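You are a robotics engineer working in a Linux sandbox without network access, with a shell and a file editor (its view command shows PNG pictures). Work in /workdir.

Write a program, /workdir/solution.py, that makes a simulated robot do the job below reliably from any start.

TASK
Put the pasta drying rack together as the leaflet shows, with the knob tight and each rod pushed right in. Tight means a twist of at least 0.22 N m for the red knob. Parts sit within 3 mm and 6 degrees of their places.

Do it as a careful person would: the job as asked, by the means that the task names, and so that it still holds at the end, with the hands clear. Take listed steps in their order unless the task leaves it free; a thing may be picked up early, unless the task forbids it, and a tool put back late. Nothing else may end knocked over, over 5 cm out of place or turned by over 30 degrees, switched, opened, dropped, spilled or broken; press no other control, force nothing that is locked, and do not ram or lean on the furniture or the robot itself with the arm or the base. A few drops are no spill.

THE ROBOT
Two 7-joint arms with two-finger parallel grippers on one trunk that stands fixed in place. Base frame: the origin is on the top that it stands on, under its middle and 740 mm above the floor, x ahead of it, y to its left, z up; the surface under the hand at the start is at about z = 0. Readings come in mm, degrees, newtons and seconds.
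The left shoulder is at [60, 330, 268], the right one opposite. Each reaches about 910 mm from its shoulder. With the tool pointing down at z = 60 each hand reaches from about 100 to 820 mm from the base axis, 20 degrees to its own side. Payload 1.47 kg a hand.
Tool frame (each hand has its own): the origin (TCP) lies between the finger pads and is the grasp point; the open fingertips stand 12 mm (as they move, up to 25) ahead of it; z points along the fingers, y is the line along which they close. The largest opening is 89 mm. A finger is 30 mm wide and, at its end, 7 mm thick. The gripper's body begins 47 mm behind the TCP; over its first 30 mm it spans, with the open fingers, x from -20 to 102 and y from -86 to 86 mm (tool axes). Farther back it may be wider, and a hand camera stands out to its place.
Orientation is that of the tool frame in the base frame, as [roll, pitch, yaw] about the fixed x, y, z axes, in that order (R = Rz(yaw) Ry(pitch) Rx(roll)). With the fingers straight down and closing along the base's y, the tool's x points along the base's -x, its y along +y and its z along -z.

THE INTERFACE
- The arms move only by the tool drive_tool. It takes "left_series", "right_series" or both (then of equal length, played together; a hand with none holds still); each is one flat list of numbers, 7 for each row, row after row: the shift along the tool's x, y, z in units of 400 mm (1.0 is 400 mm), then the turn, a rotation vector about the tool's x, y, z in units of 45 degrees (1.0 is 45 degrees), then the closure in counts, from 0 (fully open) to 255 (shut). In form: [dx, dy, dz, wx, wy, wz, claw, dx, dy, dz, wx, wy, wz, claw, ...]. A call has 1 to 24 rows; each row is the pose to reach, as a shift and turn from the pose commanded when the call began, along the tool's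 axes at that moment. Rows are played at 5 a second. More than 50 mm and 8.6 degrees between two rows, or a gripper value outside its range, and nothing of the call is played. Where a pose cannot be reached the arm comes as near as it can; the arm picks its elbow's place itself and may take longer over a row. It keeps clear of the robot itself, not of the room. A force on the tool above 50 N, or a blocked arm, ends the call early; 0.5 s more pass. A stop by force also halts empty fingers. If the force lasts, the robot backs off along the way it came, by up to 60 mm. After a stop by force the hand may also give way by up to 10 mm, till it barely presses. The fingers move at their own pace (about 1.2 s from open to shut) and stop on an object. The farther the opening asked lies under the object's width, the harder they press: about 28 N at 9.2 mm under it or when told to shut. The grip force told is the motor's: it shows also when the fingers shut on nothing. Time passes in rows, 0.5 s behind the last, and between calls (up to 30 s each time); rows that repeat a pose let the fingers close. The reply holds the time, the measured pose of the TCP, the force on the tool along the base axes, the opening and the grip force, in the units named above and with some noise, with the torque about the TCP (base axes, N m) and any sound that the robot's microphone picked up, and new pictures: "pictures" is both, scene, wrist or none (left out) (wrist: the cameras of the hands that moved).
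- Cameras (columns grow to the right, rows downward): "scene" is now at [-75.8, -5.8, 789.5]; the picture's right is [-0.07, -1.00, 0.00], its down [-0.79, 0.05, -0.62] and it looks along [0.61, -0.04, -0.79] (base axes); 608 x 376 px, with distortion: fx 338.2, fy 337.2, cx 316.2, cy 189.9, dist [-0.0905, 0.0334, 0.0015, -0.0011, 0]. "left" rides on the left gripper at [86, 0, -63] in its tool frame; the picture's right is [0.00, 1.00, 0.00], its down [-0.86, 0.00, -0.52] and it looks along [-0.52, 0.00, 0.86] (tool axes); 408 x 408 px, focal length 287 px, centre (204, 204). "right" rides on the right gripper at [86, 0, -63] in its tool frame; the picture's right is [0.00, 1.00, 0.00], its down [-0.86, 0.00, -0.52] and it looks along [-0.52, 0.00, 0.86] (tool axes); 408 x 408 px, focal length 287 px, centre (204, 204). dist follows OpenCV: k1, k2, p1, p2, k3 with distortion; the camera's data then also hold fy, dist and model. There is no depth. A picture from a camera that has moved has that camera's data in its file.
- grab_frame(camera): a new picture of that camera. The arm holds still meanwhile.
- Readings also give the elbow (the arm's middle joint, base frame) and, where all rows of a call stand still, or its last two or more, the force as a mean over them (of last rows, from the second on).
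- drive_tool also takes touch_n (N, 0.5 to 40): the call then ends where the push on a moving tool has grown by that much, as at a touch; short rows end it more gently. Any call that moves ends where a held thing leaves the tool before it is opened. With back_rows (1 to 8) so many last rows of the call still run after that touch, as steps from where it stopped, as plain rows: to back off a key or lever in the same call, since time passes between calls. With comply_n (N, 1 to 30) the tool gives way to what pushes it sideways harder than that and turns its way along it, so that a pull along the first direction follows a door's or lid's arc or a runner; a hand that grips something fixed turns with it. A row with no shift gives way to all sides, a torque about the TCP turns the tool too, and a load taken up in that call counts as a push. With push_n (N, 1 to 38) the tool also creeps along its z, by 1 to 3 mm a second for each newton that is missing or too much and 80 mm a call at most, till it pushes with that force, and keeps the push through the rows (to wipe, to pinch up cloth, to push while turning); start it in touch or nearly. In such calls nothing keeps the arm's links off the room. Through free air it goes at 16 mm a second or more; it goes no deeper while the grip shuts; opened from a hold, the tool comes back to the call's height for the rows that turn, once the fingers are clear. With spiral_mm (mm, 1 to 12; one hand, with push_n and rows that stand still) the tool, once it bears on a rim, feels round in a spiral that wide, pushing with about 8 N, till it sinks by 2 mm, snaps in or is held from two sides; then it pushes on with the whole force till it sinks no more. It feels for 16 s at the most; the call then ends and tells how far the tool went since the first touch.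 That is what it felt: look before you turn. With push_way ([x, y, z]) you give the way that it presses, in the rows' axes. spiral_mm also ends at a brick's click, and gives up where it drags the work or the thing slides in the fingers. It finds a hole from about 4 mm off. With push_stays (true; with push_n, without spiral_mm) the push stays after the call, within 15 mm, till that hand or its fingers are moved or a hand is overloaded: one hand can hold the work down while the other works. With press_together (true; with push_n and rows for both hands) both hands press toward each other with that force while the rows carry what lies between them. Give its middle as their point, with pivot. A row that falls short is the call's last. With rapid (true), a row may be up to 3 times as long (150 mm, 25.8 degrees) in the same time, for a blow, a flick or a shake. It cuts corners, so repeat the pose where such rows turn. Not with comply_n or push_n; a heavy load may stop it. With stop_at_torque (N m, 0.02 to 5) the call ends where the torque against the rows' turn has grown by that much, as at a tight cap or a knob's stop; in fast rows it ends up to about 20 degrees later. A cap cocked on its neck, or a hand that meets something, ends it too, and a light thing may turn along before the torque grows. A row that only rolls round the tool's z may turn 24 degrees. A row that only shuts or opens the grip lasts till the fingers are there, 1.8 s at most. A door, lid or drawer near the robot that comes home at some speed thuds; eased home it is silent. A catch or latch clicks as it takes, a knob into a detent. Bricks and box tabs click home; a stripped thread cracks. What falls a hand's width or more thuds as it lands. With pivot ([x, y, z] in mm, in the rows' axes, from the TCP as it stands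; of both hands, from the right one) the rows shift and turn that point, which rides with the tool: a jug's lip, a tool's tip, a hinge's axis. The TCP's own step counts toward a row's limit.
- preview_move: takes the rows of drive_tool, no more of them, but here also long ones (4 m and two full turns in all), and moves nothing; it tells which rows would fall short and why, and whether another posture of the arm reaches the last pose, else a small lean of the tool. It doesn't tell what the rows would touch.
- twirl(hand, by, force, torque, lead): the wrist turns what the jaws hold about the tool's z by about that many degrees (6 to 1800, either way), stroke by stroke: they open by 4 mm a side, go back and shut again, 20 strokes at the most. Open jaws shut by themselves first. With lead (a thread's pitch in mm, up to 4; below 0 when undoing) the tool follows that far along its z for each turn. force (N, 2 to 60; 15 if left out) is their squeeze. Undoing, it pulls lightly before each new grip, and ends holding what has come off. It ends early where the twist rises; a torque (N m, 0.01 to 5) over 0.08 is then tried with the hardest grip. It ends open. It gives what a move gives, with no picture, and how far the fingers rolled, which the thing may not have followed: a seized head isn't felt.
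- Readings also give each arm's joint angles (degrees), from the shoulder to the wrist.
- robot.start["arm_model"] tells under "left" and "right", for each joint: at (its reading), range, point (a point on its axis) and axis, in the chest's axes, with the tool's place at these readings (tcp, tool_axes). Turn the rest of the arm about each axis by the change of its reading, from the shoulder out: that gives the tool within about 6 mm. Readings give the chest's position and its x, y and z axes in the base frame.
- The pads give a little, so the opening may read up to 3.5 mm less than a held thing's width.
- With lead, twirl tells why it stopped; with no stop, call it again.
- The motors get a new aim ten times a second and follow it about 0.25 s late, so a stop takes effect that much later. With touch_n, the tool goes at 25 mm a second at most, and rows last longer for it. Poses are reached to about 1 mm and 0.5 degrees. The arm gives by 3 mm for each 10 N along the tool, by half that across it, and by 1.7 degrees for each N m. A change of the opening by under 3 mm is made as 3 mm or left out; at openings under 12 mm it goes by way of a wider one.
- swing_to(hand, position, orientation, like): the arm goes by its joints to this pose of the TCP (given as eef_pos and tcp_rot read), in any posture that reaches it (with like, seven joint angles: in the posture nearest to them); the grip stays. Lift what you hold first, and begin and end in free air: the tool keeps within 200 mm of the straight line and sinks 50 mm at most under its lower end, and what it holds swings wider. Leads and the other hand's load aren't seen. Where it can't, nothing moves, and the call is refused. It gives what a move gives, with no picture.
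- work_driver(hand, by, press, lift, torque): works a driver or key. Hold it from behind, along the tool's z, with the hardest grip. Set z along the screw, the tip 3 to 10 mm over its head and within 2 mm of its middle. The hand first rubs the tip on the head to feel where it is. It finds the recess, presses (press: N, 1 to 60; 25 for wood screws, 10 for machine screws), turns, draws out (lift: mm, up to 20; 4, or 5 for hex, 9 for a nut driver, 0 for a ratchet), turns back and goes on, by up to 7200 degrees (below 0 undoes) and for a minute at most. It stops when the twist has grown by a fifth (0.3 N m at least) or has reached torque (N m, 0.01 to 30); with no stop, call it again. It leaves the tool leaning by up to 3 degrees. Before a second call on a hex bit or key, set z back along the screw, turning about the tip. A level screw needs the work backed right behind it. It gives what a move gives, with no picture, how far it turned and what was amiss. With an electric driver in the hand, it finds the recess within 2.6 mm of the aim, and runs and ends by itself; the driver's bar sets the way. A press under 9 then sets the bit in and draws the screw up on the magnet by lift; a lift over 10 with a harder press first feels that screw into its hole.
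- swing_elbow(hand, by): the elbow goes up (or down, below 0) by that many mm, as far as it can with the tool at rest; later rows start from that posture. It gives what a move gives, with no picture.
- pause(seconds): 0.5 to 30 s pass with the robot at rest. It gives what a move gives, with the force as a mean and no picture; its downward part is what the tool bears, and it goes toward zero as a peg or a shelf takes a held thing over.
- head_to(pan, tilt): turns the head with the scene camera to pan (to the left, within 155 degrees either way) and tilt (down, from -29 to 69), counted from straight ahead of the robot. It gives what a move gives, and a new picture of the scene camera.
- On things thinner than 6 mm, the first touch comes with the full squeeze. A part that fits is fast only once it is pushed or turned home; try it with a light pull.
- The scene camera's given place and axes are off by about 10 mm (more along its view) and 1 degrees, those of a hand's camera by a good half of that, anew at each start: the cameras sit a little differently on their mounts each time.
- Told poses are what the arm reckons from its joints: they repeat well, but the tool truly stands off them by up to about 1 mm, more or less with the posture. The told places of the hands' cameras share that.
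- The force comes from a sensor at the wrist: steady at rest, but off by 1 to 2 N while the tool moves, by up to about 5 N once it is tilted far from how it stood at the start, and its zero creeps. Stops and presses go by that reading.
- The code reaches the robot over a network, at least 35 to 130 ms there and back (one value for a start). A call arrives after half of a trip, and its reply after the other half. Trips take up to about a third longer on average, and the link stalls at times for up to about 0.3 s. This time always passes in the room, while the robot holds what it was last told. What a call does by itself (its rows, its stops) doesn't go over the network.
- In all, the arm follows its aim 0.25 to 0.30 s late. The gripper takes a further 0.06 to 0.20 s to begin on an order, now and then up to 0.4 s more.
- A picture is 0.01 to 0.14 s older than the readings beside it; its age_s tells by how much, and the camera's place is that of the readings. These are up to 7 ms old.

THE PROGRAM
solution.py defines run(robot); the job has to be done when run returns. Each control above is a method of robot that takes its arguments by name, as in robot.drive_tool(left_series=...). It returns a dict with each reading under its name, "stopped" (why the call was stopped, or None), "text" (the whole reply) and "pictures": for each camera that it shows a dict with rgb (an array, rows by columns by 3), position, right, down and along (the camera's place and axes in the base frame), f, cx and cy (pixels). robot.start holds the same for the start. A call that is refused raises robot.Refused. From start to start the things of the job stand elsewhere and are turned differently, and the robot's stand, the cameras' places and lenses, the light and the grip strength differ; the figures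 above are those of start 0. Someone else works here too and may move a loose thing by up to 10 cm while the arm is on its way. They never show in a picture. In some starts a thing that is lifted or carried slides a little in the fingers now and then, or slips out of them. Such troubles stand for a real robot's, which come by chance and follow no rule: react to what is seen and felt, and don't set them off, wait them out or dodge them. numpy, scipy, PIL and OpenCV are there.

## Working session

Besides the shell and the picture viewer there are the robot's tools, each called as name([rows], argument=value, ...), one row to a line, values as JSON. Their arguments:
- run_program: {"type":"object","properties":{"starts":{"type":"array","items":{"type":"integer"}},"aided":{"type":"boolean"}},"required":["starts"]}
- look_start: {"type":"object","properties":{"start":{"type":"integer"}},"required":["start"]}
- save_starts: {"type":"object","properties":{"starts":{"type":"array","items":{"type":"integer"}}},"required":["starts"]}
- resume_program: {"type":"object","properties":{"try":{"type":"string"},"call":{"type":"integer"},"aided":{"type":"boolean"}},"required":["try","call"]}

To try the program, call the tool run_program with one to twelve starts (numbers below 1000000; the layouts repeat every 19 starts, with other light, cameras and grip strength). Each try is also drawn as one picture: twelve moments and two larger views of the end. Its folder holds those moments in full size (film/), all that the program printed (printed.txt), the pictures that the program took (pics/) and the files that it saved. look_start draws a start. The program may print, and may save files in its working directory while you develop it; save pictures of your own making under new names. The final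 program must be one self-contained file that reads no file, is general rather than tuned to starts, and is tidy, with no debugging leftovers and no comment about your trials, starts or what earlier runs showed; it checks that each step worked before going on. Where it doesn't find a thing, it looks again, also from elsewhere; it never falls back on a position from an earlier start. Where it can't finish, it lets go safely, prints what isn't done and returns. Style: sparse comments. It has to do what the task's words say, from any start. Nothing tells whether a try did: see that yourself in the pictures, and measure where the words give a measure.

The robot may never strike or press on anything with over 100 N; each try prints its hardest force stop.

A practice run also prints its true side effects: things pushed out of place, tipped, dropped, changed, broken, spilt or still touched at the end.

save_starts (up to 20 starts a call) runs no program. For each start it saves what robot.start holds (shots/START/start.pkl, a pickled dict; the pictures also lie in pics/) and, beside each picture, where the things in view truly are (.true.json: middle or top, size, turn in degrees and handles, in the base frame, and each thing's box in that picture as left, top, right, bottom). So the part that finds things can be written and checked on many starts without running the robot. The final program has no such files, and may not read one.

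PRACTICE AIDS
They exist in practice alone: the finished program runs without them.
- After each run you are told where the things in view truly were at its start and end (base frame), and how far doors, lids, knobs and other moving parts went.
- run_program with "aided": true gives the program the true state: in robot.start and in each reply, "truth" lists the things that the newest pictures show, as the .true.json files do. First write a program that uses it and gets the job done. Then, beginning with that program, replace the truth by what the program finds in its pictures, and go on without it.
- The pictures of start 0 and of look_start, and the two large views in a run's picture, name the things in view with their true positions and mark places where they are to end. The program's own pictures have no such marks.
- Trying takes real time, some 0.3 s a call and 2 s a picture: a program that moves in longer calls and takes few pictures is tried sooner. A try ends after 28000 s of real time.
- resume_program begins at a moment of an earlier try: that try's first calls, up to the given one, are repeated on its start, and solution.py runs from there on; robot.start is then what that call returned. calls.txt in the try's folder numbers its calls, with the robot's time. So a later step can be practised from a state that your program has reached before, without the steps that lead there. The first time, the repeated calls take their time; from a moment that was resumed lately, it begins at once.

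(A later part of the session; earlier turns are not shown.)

```bash
cd /workdir && cat src/d_chain.py src/e_arm.py
```

```text
# ---------------------------------------------------------------- arm kinematics

def capsules(rows, spacing):
    """Balls (link, x, y, z, radius) strung along capsules."""
    balls = []
    for link, a, b, r in rows:
        n = int(np.ceil(np.linalg.norm(np.subtract(b, a)) / spacing)) + 1
        balls += [(link, *p, r) for p in np.linspace(a, b, n)]
    return np.array(balls)


# The right arm's links with all joints at zero, from the shoulder; the left arm mirrors them.
LINK_BALLS = capsules([
    (1, (0, 72, 0), (0, 72, 100), 52), (1, (0, 40, 120), (0, 0, 135), 52), (1, (0, 0, 165), (0, 0, 200), 52),
    (2, (15, 0, 230), (52, 0, 293), 52), (3, (52, -70, 293), (-10, -70, 350), 48),
    (3, (-20, -35, 375), (-25, 0, 400), 48), (3, (-25, 0, 435), (-25, 0, 510), 46),
    (4, (-25, -30, 550), (-25, -50, 635), 38), (5, (-25, 0, 635), (-101, 0, 635), 44),
    (5, (-101, 0, 665), (-101, 0, 725), 42)], 35)


class Chain:
    """One arm's kinematics, for many postures at a time."""

    def __init__(self, start, hand):
        model = start['arm_model'][hand]
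        undo, axes, points = np.eye(4), [], []
        for axis, point, at in zip(model['axis'], model['point'], model['at']):
            axes.append(undo[:3, :3] @ unit(axis))
            points.append(apply(undo, point))
            undo = shift(*points[-1]) @ turn(axes[-1], -at) @ shift(*-points[-1]) @ undo
        self.axes, self.points = np.array(axes), np.array(points) - points[0]
        self.tool = shift(*-points[0]) @ undo @ pose(np.array(model['tool_axes']).T, model['tcp'])
        self.shoulder = np.array(start['chest position']) + points[0]
        self.low, self.high = np.array(model['range']).T
        self.side = 1 if hand == 'left' else -1
        self.balls = LINK_BALLS * [1, 1, -self.side, 1, 1]
        self.cross = np.array([np.cross(np.eye(3), a) for a in self.axes])

    def links(self, q):
        a = np.radians(np.atleast_2d(q))[:, :, None, None]
        steps = np.tile(np.eye(4), (len(a), 7, 1, 1))
        R = np.eye(3) + np.sin(a) * self.cross + (1 - np.cos(a)) * (self.cross @ self.cross)
        steps[:, :, :3, :3] = R
        steps[:, :, :3, 3] = self.points - np.einsum('nkij,kj->nki', R, self.points)
        steps[:, 0, :3, 3] += self.shoulder
        for k in range(1, 7):
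            steps[:, k] = steps[:, k - 1] @ steps[:, k]
        return steps

    def tcp(self, q):
        return self.links(q)[:, 6] @ self.tool

    def solve(self, goals, seeds, rounds=30, rolling=False):
        """Postures near the seeds that reach the goals, and which of them do; rolling lets joints pass their stops."""
        q = np.array(np.atleast_2d(seeds), float)
        goals = np.broadcast_to(goals, (len(q), 4, 4))
        for _ in range(rounds):
            L = self.links(q)
            T = L[:, 6] @ self.tool
            spin = Rotation.from_matrix(goals[:, :3, :3] @ T[:, :3, :3].transpose(0, 2, 1)).as_rotvec()
            miss = np.c_[(goals[:, :3, 3] - T[:, :3, 3]) / 300, spin]
            size = np.linalg.norm(miss, axis=1)
            if size.max() < 2e-4:
                break
            axes = np.einsum('nkij,kj->nki', L[:, :, :3, :3], self.axes)
            points = np.einsum('nkij,kj->nki', L[:, :, :3, :3], self.points) + L[:, :, :3, 3]
            J = np.concatenate([np.cross(axes, T[:, None, :3, 3] - points) / 300, axes], 2)
            H = J.transpose(0, 2, 1) @ J + (1e-4 + 0.05 * size ** 2)[:, None, None] * np.eye(6)
            step = (J @ np.linalg.solve(H, miss[:, :, None]))[:, :, 0]
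            q += np.degrees(step)
            if rolling:
                q[:, ::2] = wrap(q[:, ::2])
            else:
                q = np.clip(q, self.low, self.high)
        return q, size < 1e-3

    def slack(self, q):
        return np.minimum(q - self.low, self.high - q).min(1)

    def strain(self, q):
        """Grows near the joints' stops, with a straight elbow or wrist, and with a twisted arm."""
        straight = (np.maximum(55 - q[:, 3], 0) / 20) ** 2 + (np.maximum(25 - np.abs(q[:, 5]), 0) / 15) ** 2
        return 8 / self.slack(q) + straight + (q[:, 2] / 110) ** 2 + (q[:, 4] / 130) ** 2 + (np.maximum(np.abs(q[:, 1]) - 55, 0) / 25) ** 2


# ---------------------------------------------------------------- the arms

OPEN = 88.8
HAND_CAMERA = shift(86.2, 0, -63.5) @ turn(EY, -31.2) @ turn(EZ, 90)
HAND_LENS = {'f': 287.0, 'cx': 204, 'cy': 204, 'rgb': np.empty((408, 408, 0))}


def gripper_balls(width, closing_to=None):
    """Balls (x, y, z, radius) in the tool frame. The fingertips advance as they close."""
    tip, balls = finger_tip(width if closing_to is None else closing_to), []
    for k in (1, -1):
        balls += [(x, k * (width / 2 + 3.5), tip - z, 4.5) for x in (-11, -4, 4, 11) for z in (4.5, 12)]
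        balls += [(x, k * (width / 2 + 7), tip - z, 8) for x in (-7.5, 7.5) for z in (21, 33)]
        balls += [(0, k * (width / 2 + 14), tip - 52, 17)]
    balls += [(0, k * (width / 2 + 20), -68, 22) for k in (1, -1)] + [(0, y, -69, 22) for y in (-18, 0, 18)]
    return np.array(balls + [(0, -14, -108, 42), (0, 14, -108, 42), (0, 0, -145, 42), (86, 0, -74, 24), (64, 0, -104, 18)])


class Arm:
    def __init__(self, cell, hand):
        self.cell, self.hand = cell, hand
        self.chain = Chain(cell.state, hand)
        self.claw = 0

    def read(self, name):
        return np.array(self.cell.state[f'{self.hand}_{name}'], float)

    @property
    def T(self):
        return pose(Rotation.from_euler('xyz', self.read('tcp_rot'), degrees=True).as_matrix(), self.read('eef_pos'))

    @property
    def q(self):
        return self.read('joint angles')

    @property
    def width(self):
        return float(self.read('width'))

    @property
    def force(self):
        return self.read('contact_force')

    @property
    def other(self):
        return self.cell.arms[HANDS[self.hand == 'left']]

    @property
    def load(self):
        return next((b for b in self.cell.bodies if b.hand == self.hand), None)

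    # -------- room to move

    def balls(self, q, tool=None):
        """Centres (posture, ball, xyz) and radii of the arm and of the balls that its tool carries."""
        L = self.chain.links(q)
        links = L[:, self.chain.balls[:, 0].astype(int)]
        arm = np.einsum('nkij,kj->nki', links[..., :3, :3], self.chain.balls[:, 1:4]) + links[..., :3, 3]
        tool = gripper_balls(self.width) if tool is None else tool
        T = L[:, 6] @ self.chain.tool
        hand = tool[:, :3] @ T[:, :3, :3].transpose(0, 2, 1) + T[:, None, :3, 3]
        return np.concatenate([arm, hand], 1), np.r_[self.chain.balls[:, 4], tool[:, 3]]

    def laden(self):
        """The balls of the gripper and of what it holds."""
        tool = gripper_balls(self.width)
        if self.load is None:
            return tool
        points = apply(self.load.T, self.load.shape.skin)
        points = points[np.unique(np.round(points / 9), axis=0, return_index=True)[1]]
        return np.r_[tool, np.c_[points, np.full(len(points), 2.0)]]

    def room(self, tool=None, skip=(), other=None, floor=0.0):
        """A function that gives each posture's least distance from the things, the table and the other arm.

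        The other arm counts in the postures `other`; by default, as it stands."""
        tools, tool = self.cell.tools, self.laden() if tool is None else tool
        things = [b for b in self.cell.bodies if b.hand != self.hand and b not in skip and not (b.hand and other is not None)]
        tree = cKDTree(np.concatenate([apply(b.at(tools), b.shape.skin) for b in things] + [MAST]))
        far = np.array([[0, 0, 1e4, 0]])
        for q in [self.other.q] if other is None else other:
            centres, radii = self.other.balls(q, self.other.laden())
            far = np.r_[far, np.c_[centres[0], radii]]

        def clearance(q):
            centres, radii = self.balls(q, tool)
            radii[:len(self.chain.balls)] += 10
            free = np.minimum(tree.query(centres, distance_upper_bound=120)[0], centres[..., 2] - floor) - radii
            square = (centres ** 2).sum(2)[..., None] - 2 * centres @ far[:, :3].T + (far[:, :3] ** 2).sum(1)
            robot = (np.sqrt(np.maximum(square, 0)) - far[:, 3]).min(2) - radii
            return np.minimum(np.minimum(free, robot - 12).min(1), 50)
        return clearance

    def seeds(self, T):
        chain = self.chain
        aim = -chain.side * heading(T[:3, 3] - 200 * T[:3, 2] - chain.shoulder)
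        shapes = [(0, 15, 0), (70, -25, -60), (120, -45, -95), (-25, 35, 30), (25, 30, -35)]
        return np.array([self.q] + [(aim + a, b, c, 105, 0, 70, 0) for a, b, c in shapes])

    def postures(self, routes, costs, clearance, margin=8.0, travel=1.0):
        """For routes (lists of tool poses) the postures that follow them: (cost, route number, postures), best first."""
        routes = np.array(routes)
        q = np.concatenate([self.seeds(route[0]) for route in routes])
        number = np.repeat(np.arange(len(routes)), len(q) // len(routes))
        q = self.chain.solve(routes[number, 0], q, 14, True)[0]
        track, free = np.zeros((len(q), 0, 7)), np.full(len(q), 50.0)
        for k in range(routes.shape[1]):
            q, good = self.chain.solve(routes[number, k], q, 14)
            good &= self.chain.slack(q) > 7
            if good.any():
                free[good] = np.minimum(free[good], clearance(q[good]))
            good &= free > margin
            track = np.concatenate([track, q[:, None]], 1)[good]
            q, number, free = q[good], number[good], free[good]
            if not good.any():
                return []
        strain = self.chain.strain(track.reshape(-1, 7)).reshape(len(q), -1).max(1)
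        cost = np.asarray(costs, float)[number] + strain + 6 / (free - margin + 3)
        cost += travel * np.linalg.norm((track[:, 0] - self.q) * JOINT_WEIGHT, axis=1) / 150
        return [(cost[k], number[k], track[k]) for k in np.argsort(cost)]

    def path(self, goal, clearance):
        """Postures that lead to the goal by straight swings of the joints, or None."""
        ends = np.array([self.q, goal])
        end_room = clearance(ends)

        def free(a, b):
            centres = self.balls(np.linspace(a, b, 7))[0]
            q = np.linspace(a, b, int(np.linalg.norm(np.diff(centres, axis=0), axis=2).sum(0).max() / 10) + 3)
            away = np.linalg.norm((q[:, None] - ends) * JOINT_WEIGHT, axis=2)
            need = np.minimum((end_room - 1.5 + 0.8 * away).min(1), 22)
            return all((clearance(q[k::4]) > need[k::4]).all() for k in range(min(4, len(q))))

        if free(*ends):
            return [goal]
        rng = np.random.default_rng(0)
        nodes = list(ends)
        for q in ends:
            T = self.chain.tcp(q)[0]
            outward = unit(np.r_[self.chain.shoulder[:2] - T[:2, 3], 0])
            goals = [shift(*(back * outward + up * EZ)) @ T for back, up in ((0, 60), (0, 140), (100, 0), (80, 100), (80, 240))]
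            raised, good = self.chain.solve(np.array(goals + [T @ shift(z=-80)]), np.tile(q, (6, 1)))
            nodes += list(raised[good])
        for spread in (0, 15, 35):
            extra = np.array(nodes)[rng.integers(len(nodes), size=(2, 60))]
            share = rng.uniform(size=(60, 1))
            extra = extra[0] * share + extra[1] * (1 - share) + rng.normal(size=(60, 7)) * spread
            extra = extra[(self.chain.slack(extra) > 5) & (clearance(extra) > 30)]
            nodes += list(extra[:5 + spread])
            points = np.array(nodes)
            lengths = np.linalg.norm((points[:, None] - points) * JOINT_WEIGHT, axis=2) + 25
            proven = set()
            for _ in range(80):
                before = dijkstra(lengths, indices=1, return_predecessors=True)[1]
                if before[0] < 0:
                    break
                order = [0]
                while order[-1] != 1:
                    order.append(before[order[-1]])
                for a, b in zip(order, order[1:]):
                    if (a, b) not in proven and not free(points[a], points[b]):
                        lengths[a, b] = lengths[b, a] = 0
                        break
                    proven.add((a, b))
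                else:
                    return list(points[order[1:]])
        return None

    # -------- moving

    def swing(self, goal):
        """One straight swing of the joints, halved where the tool would stray too far for a single call."""
        places = self.chain.tcp(np.linspace(self.q, goal, 9))[:, :3, 3]
        stray = np.linalg.norm(places - np.linspace(places[0], places[-1], 9), axis=1).max()
        if stray > 130 or places[:, 2].min() < min(places[0, 2], places[-1, 2]) - 30:
            self.swing((self.q + goal) / 2)
            return self.swing(goal)
        T = self.chain.tcp(goal)[0]
        angles = Rotation.from_matrix(T[:3, :3]).as_euler('xyz', degrees=True)
        reply = self.cell.call('swing_to', hand=self.hand, position=T[:3, 3].tolist(), orientation=angles.tolist(), like=goal.tolist())
        if reply['stopped']:
            raise Failed(f"the {self.hand} arm was stopped: {reply['stopped']}")

    def follow(self, options):
        """Swings to the start of the best option that there is a way to. Returns that option."""
        for option in options[:6]:
            way = self.path(option[2][0], self.room(floor=TRAY_Z))
            if way is not None:
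                try:
                    for q in way:
                        self.swing(q)
                    return option
                except self.cell.robot.Refused:
                    continue
        raise Failed(f'the {self.hand} arm finds no way')

    def go(self, poses, costs, margin=20.0, other=None):
        """Swings to the best of these tool poses."""
        return self.follow(self.postures([[T] for T in poses], costs, self.room(other=other), margin))

    def park(self):
        places = [self.chain.shoulder + (x, self.chain.side * y, z) for x, y, z in ((270, 90, 130), (200, 220, 100), (330, 0, 200))]
        if min(np.linalg.norm(self.T[:3, 3] - p) for p in places) > 20:
            poses = [from_above(*p, yaw) for p in places for yaw in range(0, 360, 45)]
            self.go(poses, np.arange(len(poses)) // 8)

    def make_room(self, options, tool=None):
        """Parks the other arm if it stands near the best option's postures."""
        if options and self.room(tool, self.cell.bodies, floor=-100)(options[0][2]).min() < 30:
            self.other.park()

    def rows(self, goal, step, turn_step):
        d = gap(inv(self.T) @ goal, np.eye(4))
        n = max(1, int(np.ceil(max(np.linalg.norm(d[:3]) / step, np.linalg.norm(d[3:]) / turn_step))))
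        return [[*(d[:3] * k / n / 400), *(d[3:] * k / n / 45), self.claw] for k in range(1, n + 1)]

    def play(self, rows, **options):
        return self.cell.call('drive_tool', **{f'{self.hand}_series': [float(v) for row in rows for v in row]}, **options)

    def drive(self, goal, step=25.0, turn_step=7.0, **options):
        """Moves the tool straight to the goal. Returns why it stopped short, if it did."""
        for _ in range(12):
            rows = self.rows(goal, step, turn_step)
            stopped = self.play(rows[:24], **options)['stopped']
            if stopped or len(rows) <= 24:
                return stopped
        return 'it does not get there'

    def settle(self, goal, within=0.2):
        for _ in range(4):
            distance, angle = apart(goal, self.T)
            if distance < within and angle < 0.2:
                break
            self.drive(goal, 10, 4)

    def open_to(self, width):
        self.claw = int(round(np.clip(255 * (1 - width / OPEN), 0, 255)))
        self.play([[0] * 6 + [self.claw]] * 2)


JOINT_WEIGHT = np.array([1.0, 1.3, 0.8, 1.0, 0.6, 0.6, 0.35])
MAST = np.array([(x, y, z) for x in (-60, 0, 60) for y in (-50, 50) for z in range(0, 900, 30)], float)


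class Cell:
    """The robot, its last readings and what is known of the things."""

    def __init__(self, robot):
        self.robot, self.state, self.bodies = robot, dict(robot.start), []
        self.arms = {hand: Arm(self, hand) for hand in HANDS}
        self.mounts = {hand: HAND_CAMERA for hand in HANDS}

    def call(self, name, **arguments):
        reply = getattr(self.robot, name)(**arguments)
        self.state.update(reply)
        return reply

    @property
    def tools(self):
        return {hand: arm.T for hand, arm in self.arms.items()}

    def screens(self, hand):
        """What of the robot may hide things from this hand's camera: fingers, and balls for the rest."""
        balls = []
        for arm in self.arms.values():
            centres, radii = arm.balls(arm.q)
            if arm.hand != hand:
                balls += [ball for ball in np.c_[centres[0], radii] if ball[3] > 17.5]
        return [(finger_shape(arm.width), arm.T) for arm in self.arms.values()], balls

    def view(self, picture, hand=None):
        if hand:
            camera = self.tools[hand] @ self.mounts[hand]
        else:
            axes = Rotation.from_matrix(np.column_stack([picture[k] for k in ('right', 'down', 'along')]))
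            camera = pose(axes.as_matrix(), picture['position'])
        return View(picture, camera, hand, self.tools, *self.screens(hand))

    def look(self, camera):
        picture = self.call('grab_frame', camera=camera)['pictures'][camera]
        return self.view(picture, camera if camera in HANDS else None)


def gaze(target, distance, azimuth, tilt, roll=0.0):
    """The tool pose whose camera looks at the target, heading along azimuth and tilted up from straight down."""
    camera = shift(*target) @ turn(EZ, azimuth) @ turn(EY, 180 - tilt) @ turn(EZ, 90 + roll) @ shift(z=-distance)
    return camera @ inv(HAND_CAMERA)


def from_above(x, y, z, yaw):
    """The tool pointing down, its camera looking towards the heading yaw."""
    return upright(x, y, z, yaw) @ turn(EY, 180)
```

```bash
cd /workdir && cat src/f_parts.py src/g_grasp.py src/h_survey.py
```

```text
# ---------------------------------------------------------------- finding the parts

class Part(Body):
    """A loose part. Its rests are the ways it may lie: (pose on the floor, period of yaw, doubt in its lean)."""

    def __init__(self, name, shape, colour, rests, twins, grasps):
        super().__init__(name, shape)
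        self.colour, self.rests, self.twins, self.grasps = colour, rests, twins, grasps


def resting(shape, R=np.eye(4), period=360, lean_doubt=1.0, lift=0.0):
    skin = apply(R, shape.skin)
    return shift(*-apply(R, shape.middle)[:2], lift - skin[:, 2].min()) @ R, period, lean_doubt


def spins(n):
    return [turn(EZ, 360 * k / n) for k in range(n)]


def make_parts():
    side, parts = turn(EY, 90), []
    for name in ('notched foot', 'arched foot'):
        s = foot_shape(name == 'notched foot')
        rests = [resting(s, period=180), resting(s, period=180, lean_doubt=4, lift=4)]
        parts.append(Part(name, s, 'pale', rests, spins(2), foot_grasps()))
    s = post_shape()
    rests = [resting(s, side, lift=9), resting(s, side, lean_doubt=3)]
    parts.append(Part('post', s, 'pale', rests, spins(4), post_grasps()))
    for name, first_bore in (('pale', 0), ('dark', 45)):
        s = hub_shape(first_bore)
        rests = [resting(s, period=90, lean_doubt=10), resting(s, side, lean_doubt=8), resting(s, turn(EY, 180), 90, 10)]
        parts.append(Part(f'{name} hub', s, name, rests, spins(4), hub_grasps()))
    s = collar_shape()
    rests = [resting(s, period=90, lean_doubt=3), resting(s, turn(EY, 30), lean_doubt=10),
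             resting(s, turn(EY, 30) @ turn(EZ, 45), lean_doubt=10), resting(s, side, 180, 20)]
    flip = shift(z=COLLAR_H) @ turn(EX, 180)
    parts.append(Part('collar', s, 'red', rests, spins(4) + [T @ flip for T in spins(4)], collar_grasps()))
    s = washer_shape()
    rests = [resting(s, period=1, lift=8), resting(s, period=1, lean_doubt=8)]
    flip = shift(z=WASHER_H) @ turn(EX, 180)
    parts.append(Part('washer', s, 'pale', rests, spins(12) + [T @ flip for T in spins(12)], washer_grasps()))
    s = knob_shape()
    rests = [resting(s, period=1, lean_doubt=2), resting(s, turn(EY, 70), lean_doubt=12), resting(s, turn(EY, 180), 1, 15)]
    parts.append(Part('knob', s, 'red', rests, spins(12), knob_grasps()))
    s = rod_shape()
    rests = [resting(s, side, 180, lift=12), resting(s, side, 180, 3)]
    parts += [Part(f'rod {k + 1}', s, 'pale', rests, [np.eye(4), turn(EX, 180)], []) for k in range(8)]
    return parts


def colour_of(views, body, scenery):
    tints = [tint for tint in (view.tint(body, scenery) for view in views) if tint is not None]
    if not tints:
        return None
    red, yellow, light = np.median(tints, 0)
    return 'red' if red - yellow > 0.2 else 'dark' if light < -0.34 and red - yellow > -0.1 else 'pale'


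def best_views(views, body, scenery, n):
    """The views that show most of the body, and largest."""
    middle = apply(body.T, body.shape.middle)
    worth = [view.edges(body, scenery)[2].sum() / np.linalg.norm(view.camera[:3, 3] - middle) for view in views]
    return [views[k] for k in np.argsort(worth)[::-1][:n] if worth[k] > 0.3 * max(worth)]


def overlaps(body, others):
    points = apply(body.T, body.shape.middle + 0.6 * (body.shape.skin[::7] - body.shape.middle))
    for other in others:
        if other is not body and not other.hand:
            local = apply(inv(other.T), points)
            inside = sum((local @ faces[:, :3].T - faces[:, 3]).max(1) < 0 for faces in other.shape.solids)
            if (inside > 0).mean() > 0.3:
                return True
    return False


def search(part, views, ground, scenery, slack=(0.7, 0.12), keep=8, sure=0.74, least=0.6):
    """Looks for the part all over the ground. Sets its pose and returns the support, or 0 if it isn't there."""
    old, best, others = part.T, (least, None), [b for b in scenery if b is not part]
    for rest, period, lean_doubt in part.rests:
        for _, part.T in ground.scan(part.shape, rest, period, keep):
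            near = best_views(views, part, others, 3)
            if overlaps(part, others) or colour_of(near, part, others) != part.colour:
                continue
            slide = 2 + lean_doubt / 4
            doubt = (slide, slide, slide, lean_doubt, lean_doubt, 3 + lean_doubt)
            score = locate(near, part, doubt, others, [slack] * len(near), int(200 * lean_doubt))
            if score > best[0] and not overlaps(part, others):
                best = score, part.T
            if best[0] > sure:
                break
        if best[0] > sure:
            break
    part.T = old if best[1] is None else best[1]
    return 0 if best[1] is None else best[0]
# ---------------------------------------------------------------- grasps

Grasp = namedtuple('Grasp', 'T width opening cost')


def pinch(point, yaw, pitch, below, width, opening, cost=0.0):
    """A grasp at a point of the part. The camera's side heads along yaw and is raised by pitch;
    the fingers' lowest corners end `below` the point."""
    depth = (below - 15 * abs(np.sin(np.radians(pitch)))) / np.cos(np.radians(pitch))
    T = shift(*point) @ turn(EZ, yaw) @ turn(EY, -pitch) @ turn(EX, 180) @ shift(z=depth - finger_tip(width))
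    return Grasp(T, width, opening, cost + abs(pitch) / 12)


def foot_grasps():
    """Beside the notch, with the camera over the hole."""
    return [pinch((44 * k, 0, 12), 90 + 90 * k, pitch, 8, 44, 62) for k in (1, -1) for pitch in (0, 15, -15, 30, -30)]


def post_grasps():
    """Across two flats of the shaft, slanted so that the post can be stood up."""
    grasps = []
    for yaw in range(0, 360, 90):
        for slant, cost in ((45, 0), (55, 0.3), (65, 1), (80, 3), (100, 5), (120, 6)):
            for k in (1, -1):
                T = shift(z=POST_SHOULDER + 32) @ turn(EZ, yaw) @ turn(EY, -k * slant) @ turn(EX, 180) @ shift(z=-14)
                grasps.append(Grasp(T, 15.2, 36, cost + (k < 0)))
    return grasps


def hub_grasps():
    grasps = [pinch((0, 0, 32), yaw, 0, 5, 34, 56) for yaw in range(0, 360, 15)]
    for yaw in range(0, 360, 30):
        grasps += [pinch((0, 0, 13), yaw, pitch, 9, 72, OPEN, 4) for pitch in (0, 25, -25, 45, -45)]
    return grasps


def collar_grasps():
    grasps = [pinch((0, 0, 8), yaw, pitch, 5, 34, 56) for yaw in range(0, 360, 15) for pitch in (0, 15, -15, 30, -30, 45)]
    flip = shift(z=COLLAR_H) @ turn(EX, 180)
    return grasps + [g._replace(T=flip @ g.T) for g in grasps]


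def washer_grasps():
    return [pinch((0, 0, 0), yaw, pitch, below, 34, 52) for yaw in range(0, 360, 30) for pitch, below in ((0, 3), (15, 5.5), (-15, 5.5), (30, 6))]


def knob_grasps():
    return [pinch((0, 0, 20), yaw, pitch, 9, 34, 56, 4 * (pitch != 0)) for yaw in range(0, 360, 30) for pitch in (0, 25, -25)]
# ---------------------------------------------------------------- the survey

def around(azimuth):
    return [azimuth + d for d in (0, 20, -20, 45, -45)]


class Survey(Cell):
    """Finds the things on the table and calibrates the hands' cameras on them."""

    def __init__(self, robot):
        super().__init__(robot)
        self.parts = {part.name: part for part in make_parts()}
        self.rods = [part for part in self.parts.values() if part.name.startswith('rod')]
        self.leaflet, self.trays = Body('leaflet', leaflet_shape()), []

    @property
    def area(self):
        """Corners of the table's stretch in front of the leaflet."""
        return apply(self.leaflet.T, [(x, y, 0) for x in (-40, 480) for y in (-640, 640)])

    @property
    def ahead(self):
        return heading(self.leaflet.T[:3, 0])

    def add(self, body):
        if body not in self.bodies:
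            self.bodies.append(body)

    def look_at(self, arm, target, distance, azimuths, tilts):
        """A picture of the target from the first azimuth and tilt, or as near to them as the arm gets."""
        ways = [(a, t) for a in azimuths for t in tilts]
        costs = [abs(wrap(a - azimuths[0])) / 40 + abs(t - tilts[0]) / 15 for a, t in ways]
        options = arm.postures([[gaze(target, distance, a, t)] for a, t in ways], costs, arm.room(other=[]), 20)
        try:
            arm.make_room(options)
            arm.follow(options)
        except Failed:
            return []
        return [self.look(arm.hand)]

    def find_leaflet(self):
        for pan, tilt in ((0, 57), (0, 66), (-25, 57), (25, 57)):
            view = self.view(self.call('head_to', pan=pan, tilt=tilt)['pictures']['scene'])
            found = []
            for _, self.leaflet.T in Ground([view], [(-100, -500), (800, 500)], 8).scan(self.leaflet.shape, np.eye(4), 360, 4):
                found.append((locate([view], self.leaflet, (12, 12, 1, 0.1, 0.1, 2), [], [(8, 1)], 600), self.leaflet.T))
            score, self.leaflet.T = max(found, key=lambda f: f[0])
            print('leaflet', round(score, 2), self.leaflet.T[:3, 3])  #DEV
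            if score > 0.6:
                return self.add(self.leaflet)
        raise Failed('the leaflet was not found')

    def overview(self, arm, across, from_behind):
        target = apply(self.leaflet.T, (250 if from_behind else 200, across, 0))
        tilts = (8, 20, -5, -20) if from_behind else (15, 30, 45)
        return self.look_at(arm, target, 400, around(self.ahead + 180 * from_behind), tilts)

    def calibrate(self, views):
        """Takes pictures of the notched foot from several sides and corrects the cameras' mounts by them."""
        foot, close = self.parts['notched foot'], []
        for view in views[::-1]:
            if search(foot, [view], Ground([view], self.area, 3, [self.leaflet]), [self.leaflet], (6, 0.5), 3):
                break
        else:
            return None
        self.add(foot)
        for arm in self.arms.values():
            for distance, azimuth, tilts in ((300, 0, (30, 45)), (220, 90, (45, 30, 55)), (270, 180, (30, 15, 45, 0))):
                close += self.look_at(arm, foot.T[:3, 3], distance, around(self.ahead - arm.chain.side * azimuth), tilts)
        rough, starts = foot.T, []
        for view in close:
            foot.T = rough
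            locate([view], foot, (7, 7, 5, 0.5, 0.5, 1), self.bodies, tries=2000)
            starts.append(rough @ inv(foot.T) @ view.camera)
        foot.T, mounts = rough, dict(self.mounts)
        flat = {foot: upright(*rough[:2, 3], 0, heading(rough[:3, 0]))}
        fit(close, {foot: (8, 8, 0.7, 0.1, 0.1, 3)}, self.bodies, [(0.4, 0.08)] * len(close), (3, 2, 2, 2), flat, mounts, starts)
        good = [view.hand for view in close if support([view], foot, self.bodies)[0] > 0.45]
        print('calibration', [round(support([view], foot, self.bodies)[0], 2) for view in close])  #DEV
        if len(good) < len(close) or min(good.count(hand) for hand in HANDS) < 2:
            return None
        self.mounts = mounts
        for view in views:
            view.camera = view.tools[view.hand] @ mounts[view.hand]
        return close

    def find_trays(self, views):
        found = []
        for _, T in Ground(views, self.area, 6, [self.leaflet]).scan(tray_shape(), np.eye(4), 180, 5):
            tray = Body('tray', tray_shape(), T)
            found.append((locate(views, tray, (5, 5, 0.5, 0.1, 0.1, 1.5), [self.leaflet], tries=400), tray))
        self.trays = [tray for score, tray in sorted(found, key=lambda f: -f[0])[:2] if score > 0.65]
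        self.bodies += self.trays

    def find_row(self, views):
        """Finds the rods' rails, then a rod in each of their slots."""
        row = Body('row', row_shape())
        row.T = Ground(views, self.area, 4, [self.leaflet]).scan(row.shape, np.eye(4), 180, 1)[0][1]
        if locate(views, row, (4, 4, 0.5, 0.1, 0.1, 1), [], tries=400) < 0.4:
            return
        slots = []
        for y in np.r_[ROD_ROW[0] - 38, ROD_ROW, ROD_ROW[-1] + 38]:
            rod = Body('rod', self.rods[0].shape, row.T @ shift(0, y, 27) @ turn(EY, 90))
            near = best_views(views, rod, self.bodies, 3)
            slots.append((locate(near, rod, (3, 3, 0.5, 0.3, 0.3, 0.7), self.bodies, tries=300), rod.T))
        first = int(np.argmax([sum(score for score, _ in slots[k:k + 8]) for k in range(3)]))
        print('slots', [round(score, 2) for score, _ in slots])  #DEV
        self.add(Body('rails', props_shape((-42, 42), 4.5, 145, 29), row.T @ shift(y=38 * (first - 1))))
        for rod, (score, T) in zip(self.rods, slots[first:]):
            if score > 0.45:
                rod.T = T
                self.add(rod)

    def find_parts(self, views):
        grounds = {cell: Ground(views, self.area, cell, [self.leaflet], self.trays) for cell in (2, 3)}
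        for part in self.parts.values():
            if part not in self.bodies and part not in self.rods:
                score = search(part, views, grounds[3 if part.shape.radius > 100 else 2], self.bodies)
                print(part.name, round(score, 2), end=' | ')  #DEV
                if score:
                    self.add(part)

    def add_props(self):
        """The cradle and the pedestal stay behind on the tray when their parts are taken."""
        post, washer = self.parts['post'], self.parts['washer']
        if post.T[2, 3] > 31:
            self.add(Body('cradle', props_shape((50, 133), 6, 21, 38), upright(*post.T[:2, 3], 0, heading(post.T[:3, 2]))))
        if washer.T[2, 3] > 15:
            self.add(Body('pedestal', props_shape((0,), 6, 6, 18), upright(*washer.T[:2, 3], 0)))

    def survey(self):
        self.find_leaflet()
        views = [view for across in (300, 0) for arm in self.arms.values() for view in self.overview(arm, arm.chain.side * across, False)]
        for _ in range(3):
            close = self.calibrate(views)
            if close:
                break
            views += [view for arm in self.arms.values() for view in self.overview(arm, 0, False)]
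        else:
            raise Failed('the cameras could not be calibrated on the notched foot')
        views += close + [view for arm in self.arms.values() for view in self.overview(arm, arm.chain.side * 300, True)]
        self.find_trays(views)
        self.find_row(views)
        self.find_parts(views)
        doubts = {body: (2, 2, 1.5, 1, 1, 1.5) for body in self.bodies if body in self.parts.values() and body not in self.rods}
        doubts.update({tray: (2, 2, 0.5, 0.05, 0.05, 0.5) for tray in self.trays})
        fit(views, doubts, self.bodies, [(0.4, 0.08)] * len(views), (2, 2), mounts=self.mounts)
        locate(best_views(views, self.leaflet, [], 4), self.leaflet, (8, 8, 0.5, 0.1, 0.1, 1), [], tries=600)
        for part in self.parts.values():
            if part not in self.bodies:
                self.find_again(part)
        self.add_props()

    def find_again(self, part):
        """Looks for a part round its last known place, then all over the table."""
        spots = [] if part.T is None else [(apply(part.at(self.tools), part.shape.middle) * [1, 1, 0], 330)]
        spots += [(apply(self.leaflet.T, (x, y, 0)), 330) for x in (300, 100) for y in (-150, 150, -420, 420)]
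        part.hand, views = None, []
        self.bodies = [body for body in self.bodies if body is not part]
        for spot, distance in spots:
            arm = min(self.arms.values(), key=lambda a: np.linalg.norm(a.chain.shoulder - spot) + 500 * (a.load is not None))
            outward = heading(spot - arm.chain.shoulder)
            views += self.look_at(arm, spot, distance, around(outward), (20, 35, 50))
            views += self.look_at(arm, spot, distance, around(outward + 180), (15, 0, -15, -30))
            reach = np.array([spot - 260, spot + 260])
            if views and search(part, views, Ground(views, reach, 2, self.bodies, self.trays), self.bodies):
                return self.add(part)
        raise Failed(f'the {part.name} was not found')
```

```bash
cd /workdir && cat src/i_handle.py dev/rec.py dev/build.py dev/m1.py dev/m2.py dev/lib.py; ls runs; cat runs/011_start2/printed.txt; ls runs/011_start2
```

```text
# ---------------------------------------------------------------- taking and placing

HOVER = 65.0
IN_HAND = (1.5, 0.5, 1.5, 1.0, 2.5, 1.5)


class Lost(Exception):
    """A part has left the fingers, or isn't where it was."""


class Handler(Survey):
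    """Takes parts and sets them where they belong."""

    def reach_costs(self, arm, part, grasps, seats, rise):
        """For each grasp, the least cost of holding the part at one of the seats and above it."""
        tools = [seat @ g.T for g in grasps for seat in seats]
        room = arm.room(gripper_balls(grasps[0].width + 8, grasps[0].width), [part], [])
        costs = np.full(len(grasps), np.inf)
        for cost, k, _ in arm.postures([[shift(z=rise) @ T, T] for T in tools], np.zeros(len(tools)), room, 1.0, 0)[::-1]:
            costs[k // len(seats)] = cost
        return costs

    def ways_to_take(self, arm, part, seats, rise):
        """Options (cost, grasp, postures) for taking the part so that it can be brought to a seat."""
        ways = []
        for kind in {(g.opening, g.width) for g in part.grasps}:
            grasps = [g for g in part.grasps if (g.opening, g.width) == kind and (part.T @ g.T)[2, 2] < -0.3]
            if not grasps:
                continue
            routes = [[T @ shift(z=-HOVER), T, shift(z=40) @ T] for T in (part.T @ g.T for g in grasps)]
            options = arm.postures(routes, [g.cost for g in grasps], arm.room(gripper_balls(*kind), [part], []), 1.0, 0.5)
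            numbers = list(dict.fromkeys(k for _, k, _ in options))[:40]
            if numbers:
                later = dict(zip(numbers, self.reach_costs(arm, part, [grasps[k] for k in numbers], seats, rise)))
                ways += [(cost + later[k], grasps[k], track) for cost, k, track in options if later.get(k, np.inf) < np.inf]
        return sorted(ways, key=lambda way: way[0])

    def check_hold(self, arm):
        part = arm.load
        if abs(arm.width - part.held_width + 1.5) > 4:
            part.T, part.hand = part.at(self.tools), None
            raise Lost(part)

    def take(self, part, seats, rise, arms=None):
        """Picks the part up. Returns the arm that holds it."""
        ways = {arm: self.ways_to_take(arm, part, seats, rise) for arm in arms or self.arms.values()}
        arm = min(ways, key=lambda a: ways[a][0][0] + np.linalg.norm(a.chain.shoulder - part.T[:3, 3]) / 100 if ways[a] else np.inf)
        if not ways[arm]:
            raise Failed(f'the {part.name} cannot be reached')
        arm.make_room(ways[arm])
        arm.open_to(ways[arm][0][1].opening)
        cost, grasp, _ = arm.follow(ways[arm])
        arm.open_to(grasp.opening)
        before = part.T  #DEV
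        score = locate([self.look(arm.hand)], part, (1.5, 1.5, 0.6, 1, 1, 2), self.bodies, tries=600)
        print(f'take {part.name}: {arm.hand} cost {cost:.1f} w{grasp.width} tilt {180 - lean(arm.T):.0f} seen {score:.2f}', gap(part.T, before))  #DEV
        if score < 0.5:
            raise Lost(part)
        goal = part.T @ grasp.T
        arm.drive(goal @ shift(z=-45))
        arm.settle(goal @ shift(z=-45), 0.4)
        if arm.drive(goal, 5, touch_n=5):
            print('touched on the way', gap(arm.T, goal))  #DEV
            arm.drive(goal @ shift(z=-HOVER))
            raise Lost(part)
        arm.open_to(0)
        part.T, part.hand, part.held_width = inv(arm.T) @ part.T, arm.hand, grasp.width
        self.check_hold(arm)
        arm.drive(shift(z=40) @ arm.T, 10)
        self.check_hold(arm)
        before = part.T  #DEV
        score = locate([self.look(arm.hand)], part, IN_HAND, self.bodies, tries=1000)
        print(f' width {arm.width} in hand {score:.2f}', gap(part.T, before), 'force', arm.force)  #DEV
        return arm

    def bring(self, arm, seats, high, low):
        """Carries the part to above the seat that suits the arm best. Returns that seat's number and the postures."""
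        part = arm.load
        routes = [[shift(z=z) @ seat @ inv(part.T) for z in (high, low)] for seat in seats]
        room = arm.room(gripper_balls(arm.width + 8, arm.width), other=[])
        options = arm.postures(routes, np.zeros(len(routes)), room, -1.0)
        arm.make_room(options)
        _, k, track = arm.follow(options)
        self.check_hold(arm)
        return k, track

    def watch(self, arm, spot, bodies, track):
        """Brings this arm's camera to where it sees the bodies best round the spot, from across the other's view."""
        own = heading(spot - (arm.other.T @ HAND_CAMERA)[:3, 3])
        screens, balls = self.screens(arm.hand)
        ways = [(d, a, t, roll) for d in (190, 250) for a in range(0, 360, 20) for t in (30, 45, 60, 75) for roll in (0, 180)]
        poses = [gaze(spot, *way) for way in ways]
        arm.open_to(OPEN)
        options = arm.postures([[T] for T in poses], np.zeros(len(ways)), arm.room(other=[*track, track.mean(0)]), 10, 0.3)
        worth = {}
        for k in {k for _, k, _ in options}:
            distance, azimuth, tilt, _ = ways[k]
            sight = Sight(HAND_LENS, poses[k] @ HAND_CAMERA, arm.hand, self.tools, screens, balls)
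            edges = [sight.edges(body, self.bodies) for body in bodies]
            seen = [weights[np.linalg.norm(points - spot, axis=1) < 60].sum() for points, _, weights, _ in edges]
            worth[k] = 2 * np.log(np.add(seen, 2)).sum() - 3 * np.cos(np.radians(azimuth - own)) ** 2 - distance / 60 + tilt / 30
        _, k, _ = arm.follow(sorted(options, key=lambda option: option[0] - worth[option[1]]))
        print(f' watch {ways[k]} (own {own:.0f})')  #DEV

    def measure(self, arm, base, doubt, hunting=False):
        """Both cameras on the held part and its base. Returns the supports of the two."""
        part, views = arm.load, [self.look(arm.hand), self.look(arm.other.hand)]
        slacks = [(0.25, 0.08), (1.0, 0.15)]
        before = part.T, base.T  #DEV
        if hunting:
            locate(views, part, IN_HAND, self.bodies, slacks, 1000)
            locate(views, base, doubt, self.bodies, slacks, 1000)
        found = fit(views, {part: IN_HAND, base: doubt}, self.bodies, slacks, (3, 2, 2))
        print(f' v{views[0].number} part {found[part]:.2f}', gap(part.T, before[0]), f'base {found[base]:.2f}', gap(base.T, before[1]))  #DEV
        return found[part], found[base]

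    def release(self, arm, up=45.0):
        part = arm.load
        part.T, part.hand = part.at(self.tools), None
        arm.open_to(min(arm.width + 12, OPEN))
        arm.drive(shift(z=up) @ arm.T, 10, touch_n=8)

    def mate(self, part, base, seat, entry, doubt, drop=0.0):
        """Sets the part on its base from above; it begins to engage `entry` over its seat."""
        seats = [seat @ twin for twin in part.twins]
        arm = self.take(part, [shift(z=drop) @ base.T @ s for s in seats], entry + 40 - drop)
        k, track = self.bring(arm, [base.T @ s for s in seats], entry + 40, drop)

        def tool_at(height):
            return base.T @ shift(z=height) @ seats[k] @ inv(part.T)

        self.watch(arm.other, apply(base.T @ seat, (0, 0, entry + 8)), [part, base], track)
        self.measure(arm, base, doubt, True)
        for _ in range(3):
            arm.settle(tool_at(entry + 4))
            self.measure(arm, base, doubt)
            if apart(tool_at(entry + 4), arm.T)[0] < 0.4:
                break
        arm.settle(tool_at(entry + 4))
        stopped = arm.drive(tool_at(drop - 1.5), 2, touch_n=4)
        print(' down', stopped, gap(arm.T, tool_at(0)), arm.force)  #DEV
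        self.release(arm)
        before = part.T  #DEV
        part.T = base.T @ seats[k]
        views = [self.look(arm.hand), self.look(arm.other.hand)]
        found = fit(views, {part: (1, 1, 3, 2, 2, 3), base: doubt}, self.bodies, [(0.5, 0.1), (1, 0.15)])
        print(f' v{views[0].number} after {found[part]:.2f} {found[base]:.2f}', gap(inv(base.T) @ part.T, seats[k]), 'base lean', round(lean(base.T), 1))  #DEV

# ---- development recorder
import pickle as _pk, time as _time, base64 as _b64, zlib as _zl
np.set_printoptions(precision=2, suppress=True, linewidth=200)
_view = Cell.view
_count = [0]; _calls = [0]
def _rec_view(self, picture, hand=None):
    v = _view(self, picture, hand)
    v.number = _count[0]; _count[0] += 1
    _pk.dump(dict(picture=picture, hand=hand, state={k: x for k, x in self.state.items() if k not in ('pictures', 'text')}, mounts=dict(self.mounts),
                  bodies=[(b.name, b.T, b.hand) for b in self.bodies]), open(f'v{v.number:03d}.pkl', 'wb'))
    return v
Cell.view = _rec_view
_call = Cell.call
def _rec_call(self, name, **k):
    _calls[0] += 1
    try: r = _call(self, name, **k)
    except self.robot.Refused as e:
        print('REFUSED', name, str(e)[:200]); raise
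    open('log.txt', 'a').write(f"{_calls[0]} {name} {({a: b for a, b in k.items() if 'series' not in a})} v{_count[0]}\n{r['text']}\n")
    return r
Cell.call = _rec_call
_PROPS = {'leaflet': leaflet_shape, 'tray': tray_shape, 'rails': lambda: props_shape((-42, 42), 4.5, 145, 29),
          'cradle': lambda: props_shape((50, 133), 6, 21, 38), 'pedestal': lambda: props_shape((0,), 6, 6, 18)}
def _plain(x): return isinstance(x, (int, float, str, bool, np.ndarray, type(None))) or isinstance(x, (list, tuple)) and not hasattr(x, '_fields') and all(map(_plain, x))
def checkpoint(job, name):
    d = dict(calls=_calls[0], mounts=job.mounts, claws={h: a.claw for h, a in job.arms.items()},
             state={k: x for k, x in job.state.items() if k not in ('pictures', 'text', 'truth')},
             bodies=[(b.name, {k: x for k, x in vars(b).items() if _plain(x) and k not in ('rests', 'twins', 'grasps')}) for b in job.bodies],
             extra={k: x for k, x in vars(job).items() if _plain(x) and k not in ('bodies', 'trays', 'rods')})
    _pk.dump(d, open(f'cp_{name}.pkl', 'wb'))
def restore(cls, robot, d):
    class R:
        start = {**d['state'], **robot.start}
        def __getattr__(s, k): return getattr(robot, k)
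    job = cls(R()); job.mounts = d['mounts']; vars(job).update(d['extra']); _calls[0] = d['calls']
    for h, a in job.arms.items(): a.claw = d['claws'][h]
    for name, v in d['bodies']:
        b = job.parts.get(name) or (job.leaflet if name == 'leaflet' else Body(name, _PROPS[name]()))
        vars(b).update(v); job.bodies.append(b)
        if name == 'tray': job.trays.append(b)
    return job
_N = {'post': 'rack post', 'collar': 'red collar', 'washer': 'brass washer', 'knob': 'red knob'}
def truth_of(job, name):
    return [t for t in job.state.get('truth', []) if t['name'] == ('drying rod' if name.startswith('rod') else _N.get(name, name))]
def guarded(job, f):
    try: f()
    except Exception:
        checkpoint(job, 'crash'); raise
"""build.py main.py [checkpoint.pkl] -> solution.py ; build.py final"""
import sys, glob, base64, zlib, pickle
src = '\n\n'.join(open(f).read().rstrip('\n') + '\n' for f in sorted(glob.glob('/workdir/src/[a-z]_*.py')))
if sys.argv[1] == 'final':
    out = ''.join(l for l in src.splitlines(True) if not l.rstrip().endswith('#DEV'))
else:
    out = src + open('/workdir/dev/rec.py').read()
    if len(sys.argv) > 2:
        raw = open(sys.argv[2], 'rb').read(); print('resume at call', pickle.loads(raw)['calls'])
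        out += f"CP = _pk.loads(_zl.decompress(_b64.b64decode({base64.b64encode(zlib.compress(raw))!r})))\n"
    else: out += 'CP = None\n'
    out += open(sys.argv[1]).read()
compile(out, 'solution.py', 'exec')
open('/workdir/solution.py', 'w').write(out)
def run(robot):
    job = Survey(robot); t0 = _time.time()
    job.survey()
    checkpoint(job, 'survey')
    print('\ntime', round(_time.time() - t0), job.state['t'], _calls[0])
    for p in job.parts.values(): print(p.name, apply(p.T, p.shape.middle).round(1), round(lean(p.T)), end='; ')
def run(robot):
    if CP: job = restore(Handler, robot, CP)
    else:
        job = Handler(robot); job.survey(); checkpoint(job, 'survey')
    P = job.parts
    foot, arch, post = P['notched foot'], P['arched foot'], P['post']
    def main():
        flat = (2, 2, 0.5, 0.1, 0.1, 1.5)
        job.mate(arch, foot, turn(EZ, 90), 12, flat)
        checkpoint(job, 'arch')
        job.mate(post, arch, shift(z=1), 23, flat)
        checkpoint(job, 'post')
    guarded(job, main)
"""from lib import *  : loads all of src into this namespace, with helpers for offline work"""
import glob, pickle, sys, json, time, os
for _f in sorted(glob.glob('/workdir/src/[a-y]_*.py')):
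    exec(compile(open(_f).read(), _f, 'exec'))
np.set_printoptions(precision=2, suppress=True, linewidth=200)
class FakeRobot:
    class Refused(Exception): pass
    def __init__(s, start): s.start = start
def shot(i): return pickle.load(open(f'/workdir/shots/{i}/start.pkl', 'rb'))
def truth(i):
    seen = {}
    for c in ['scene', 'left', 'right']:
        for t in json.load(open(f'/workdir/shots/{i}/pics/000_{c}.true.json'))['things']: seen[(t['name'], tuple(t['centre']))] = t
    return list(seen.values())
def paint(view, bodies, scenery=(), sc=2, camera=None):
    im = cv2.resize(np.ascontiguousarray(view.rgb[..., ::-1]), None, fx=sc, fy=sc, interpolation=cv2.INTER_CUBIC)
    for k, b in enumerate(bodies):
        P = view.edges(b, scenery, camera)[0]
        for p in (view.project(P, camera)[0] + .5) * sc - .5: cv2.circle(im, tuple(np.round(p * 8).astype(int)), 8, [(0, 255, 0), (255, 255, 0), (255, 0, 255), (0, 255, 255)][k % 4], -1, cv2.LINE_AA, 3)
    return im
def mosaic(ims, cols, out='/tmp/s.png'):
    h = max(i.shape[0] for i in ims); w = max(i.shape[1] for i in ims)
    W = np.zeros(((len(ims) + cols - 1) // cols * h, cols * w, 3), np.uint8)
    for k, im in enumerate(ims): W[k // cols * h:k // cols * h + im.shape[0], k % cols * w:k % cols * w + im.shape[1]] = im
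    cv2.imwrite(out, W)
def rundir(i):
    return sorted(d for d in glob.glob(f'/workdir/runs/00[678]_start{i}'))[-1]
def load(d, numbers=None, cell=None, start=None):
    """views recorded in a run folder"""
    out = []
    for f in sorted(glob.glob(d + '/v*.pkl')):
        n = int(f[-7:-4])
        if numbers is not None and n not in numbers: continue
        r = pickle.load(open(f, 'rb'))
        if cell is None:
            cell = Cell(FakeRobot(shot(int(d.split('start')[-1].split('_')[0].strip('/')) % 19) if start is None else start))
        cell.state.update(r['state']); cell.mounts.update(r['mounts'])
        v = cell.view(r['picture'], r['hand']); v.rec = r; v.number = n; out.append(v)
    return cell, out
def bgr(v): return np.ascontiguousarray(v.rgb[..., ::-1])
def run_truth(vs):
    seen = {}
    for v in vs:
        for t in v.rec['state'].get('truth', []): seen[(t['name'], tuple(t['centre']))] = t
    return list(seen.values())
def survey_data(i):
    c,vs=load(rundir(i)); m,T=pickle.load(open(f'/tmp/cal{i}.pkl','rb'))
    c.mounts.update(m)
    for v in vs[1:]: v.camera=v.tools[v.hand]@m[v.hand]
    return c,vs,T
def ortho(v,xs,ys,z):
    P=np.dstack([*np.meshgrid(xs,ys,indexing='ij'),np.full((len(xs),len(ys)),z)])
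    uv,ins=v.project(P)
    return cv2.remap(bgr(v),uv.astype(np.float32),None,cv2.INTER_CUBIC)*ins[...,None].astype(np.uint8)
002_start0
003_start0
004_start2
005_start2
006_start1
006_start13
007_start0
007_start10
007_start11
007_start12
007_start2
007_start3
007_start4
007_start5
007_start6
007_start7
007_start8
007_start9
008_start14
008_start15
008_start16
008_start17
008_start18
009_start13
009_start2
009_start9
010_start2
011_start2
take arched foot: right cost 2.5 w44 tilt 0 seen 0.86 [-0.24  0.48 -0.07  0.15  0.06 -0.05]
 width 44.0 in hand 0.71 [-0.02  0.21 -0.25  0.34  0.08 -0.33] force [-0.4 -0.3 -1.5]
 watch (250, 300, 60, 0) (own -134)
 v2 part 0.79 [ 0.38  0.35 -0.15 -0.17  0.04  0.12] base 0.86 [-0.03 -0.93 -0.13 -0.03  0.06  0.14]
 v4 part 0.82 [-0.32 -0.02  0.17  0.02 -0.07 -0.07] base 0.83 [ 0.06 -0.34 -0.15 -0.02  0.01  0.03]
 v6 part 0.83 [ 0.01  0.04  0.05 -0.09 -0.01  0.02] base 0.83 [ 0.2  -0.5  -0.04 -0.02  0.    0.23]
 v8 part 0.83 [ 0.13 -0.   -0.13  0.04  0.04  0.02] base 0.85 [-0.4   0.26 -0.17 -0.03  0.01  0.06]
 down stopped in row 9 (right hand): the force on the tool changed by as much as was asked; the commanded pose now lies on the row's line, as far along as the tool got [-0.17  0.68  0.87  0.01  0.16  0.12] [-0.1 -0.2  0.6]
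 v10 after 0.84 0.85 [ 0.35  0.03  0.19  0.15 -0.16  0.2 ] base lean 0.0
take post: right cost 1.5 w15.2 tilt 35 seen 0.70 [-0.26  1.11 -0.06  0.28  0.66 -0.1 ]
 width 16.0 in hand 0.69 [ 0.5   3.24 -0.43 -0.87 -0.06 -0.6 ] force [-0.4  0.2 -1.1]
 watch (190, 240, 75, 0) (own -40)
 v14 part 0.75 [-1.59 -3.32  0.09 -0.24 -0.22  1.08] base 0.82 [-0.85 -0.25 -0.04 -0.05  0.09 -0.13]
 v16 part 0.80 [ 0.15  0.29  0.45 -0.19  0.12  0.05] base 0.79 [ 0.33  0.16  0.07  0.01 -0.04  0.11]
 v18 part 0.77 [-0.17 -0.18 -0.34 -0.16 -0.11  0.16] base 0.79 [ 0.    0.12 -0.22  0.   -0.02 -0.01]
 down stopped in row 15 (right hand): the force on the tool changed by as much as was asked; the commanded pose now lies on the row's line, as far along as the tool got [ 0.13  0.04  0.72  0.04 -0.25  0.4 ] [-0.3 -0.2  0.5]
 v20 after 0.77 0.78 [-0.02  0.03  0.18  0.23  0.2   1.85] base lean 0.2
calls.txt
cp_arch.pkl
cp_post.pkl
film
film.png
log.txt
pics
printed.txt
solution.py
v000.pkl
v001.pkl
v002.pkl
v003.pkl
v004.pkl
v005.pkl
v006.pkl
v007.pkl
v008.pkl
v009.pkl
v010.pkl
v011.pkl
v012.pkl
v013.pkl
v014.pkl
v015.pkl
v016.pkl
v017.pkl
v018.pkl
v019.pkl
v020.pkl
v021.pkl
```

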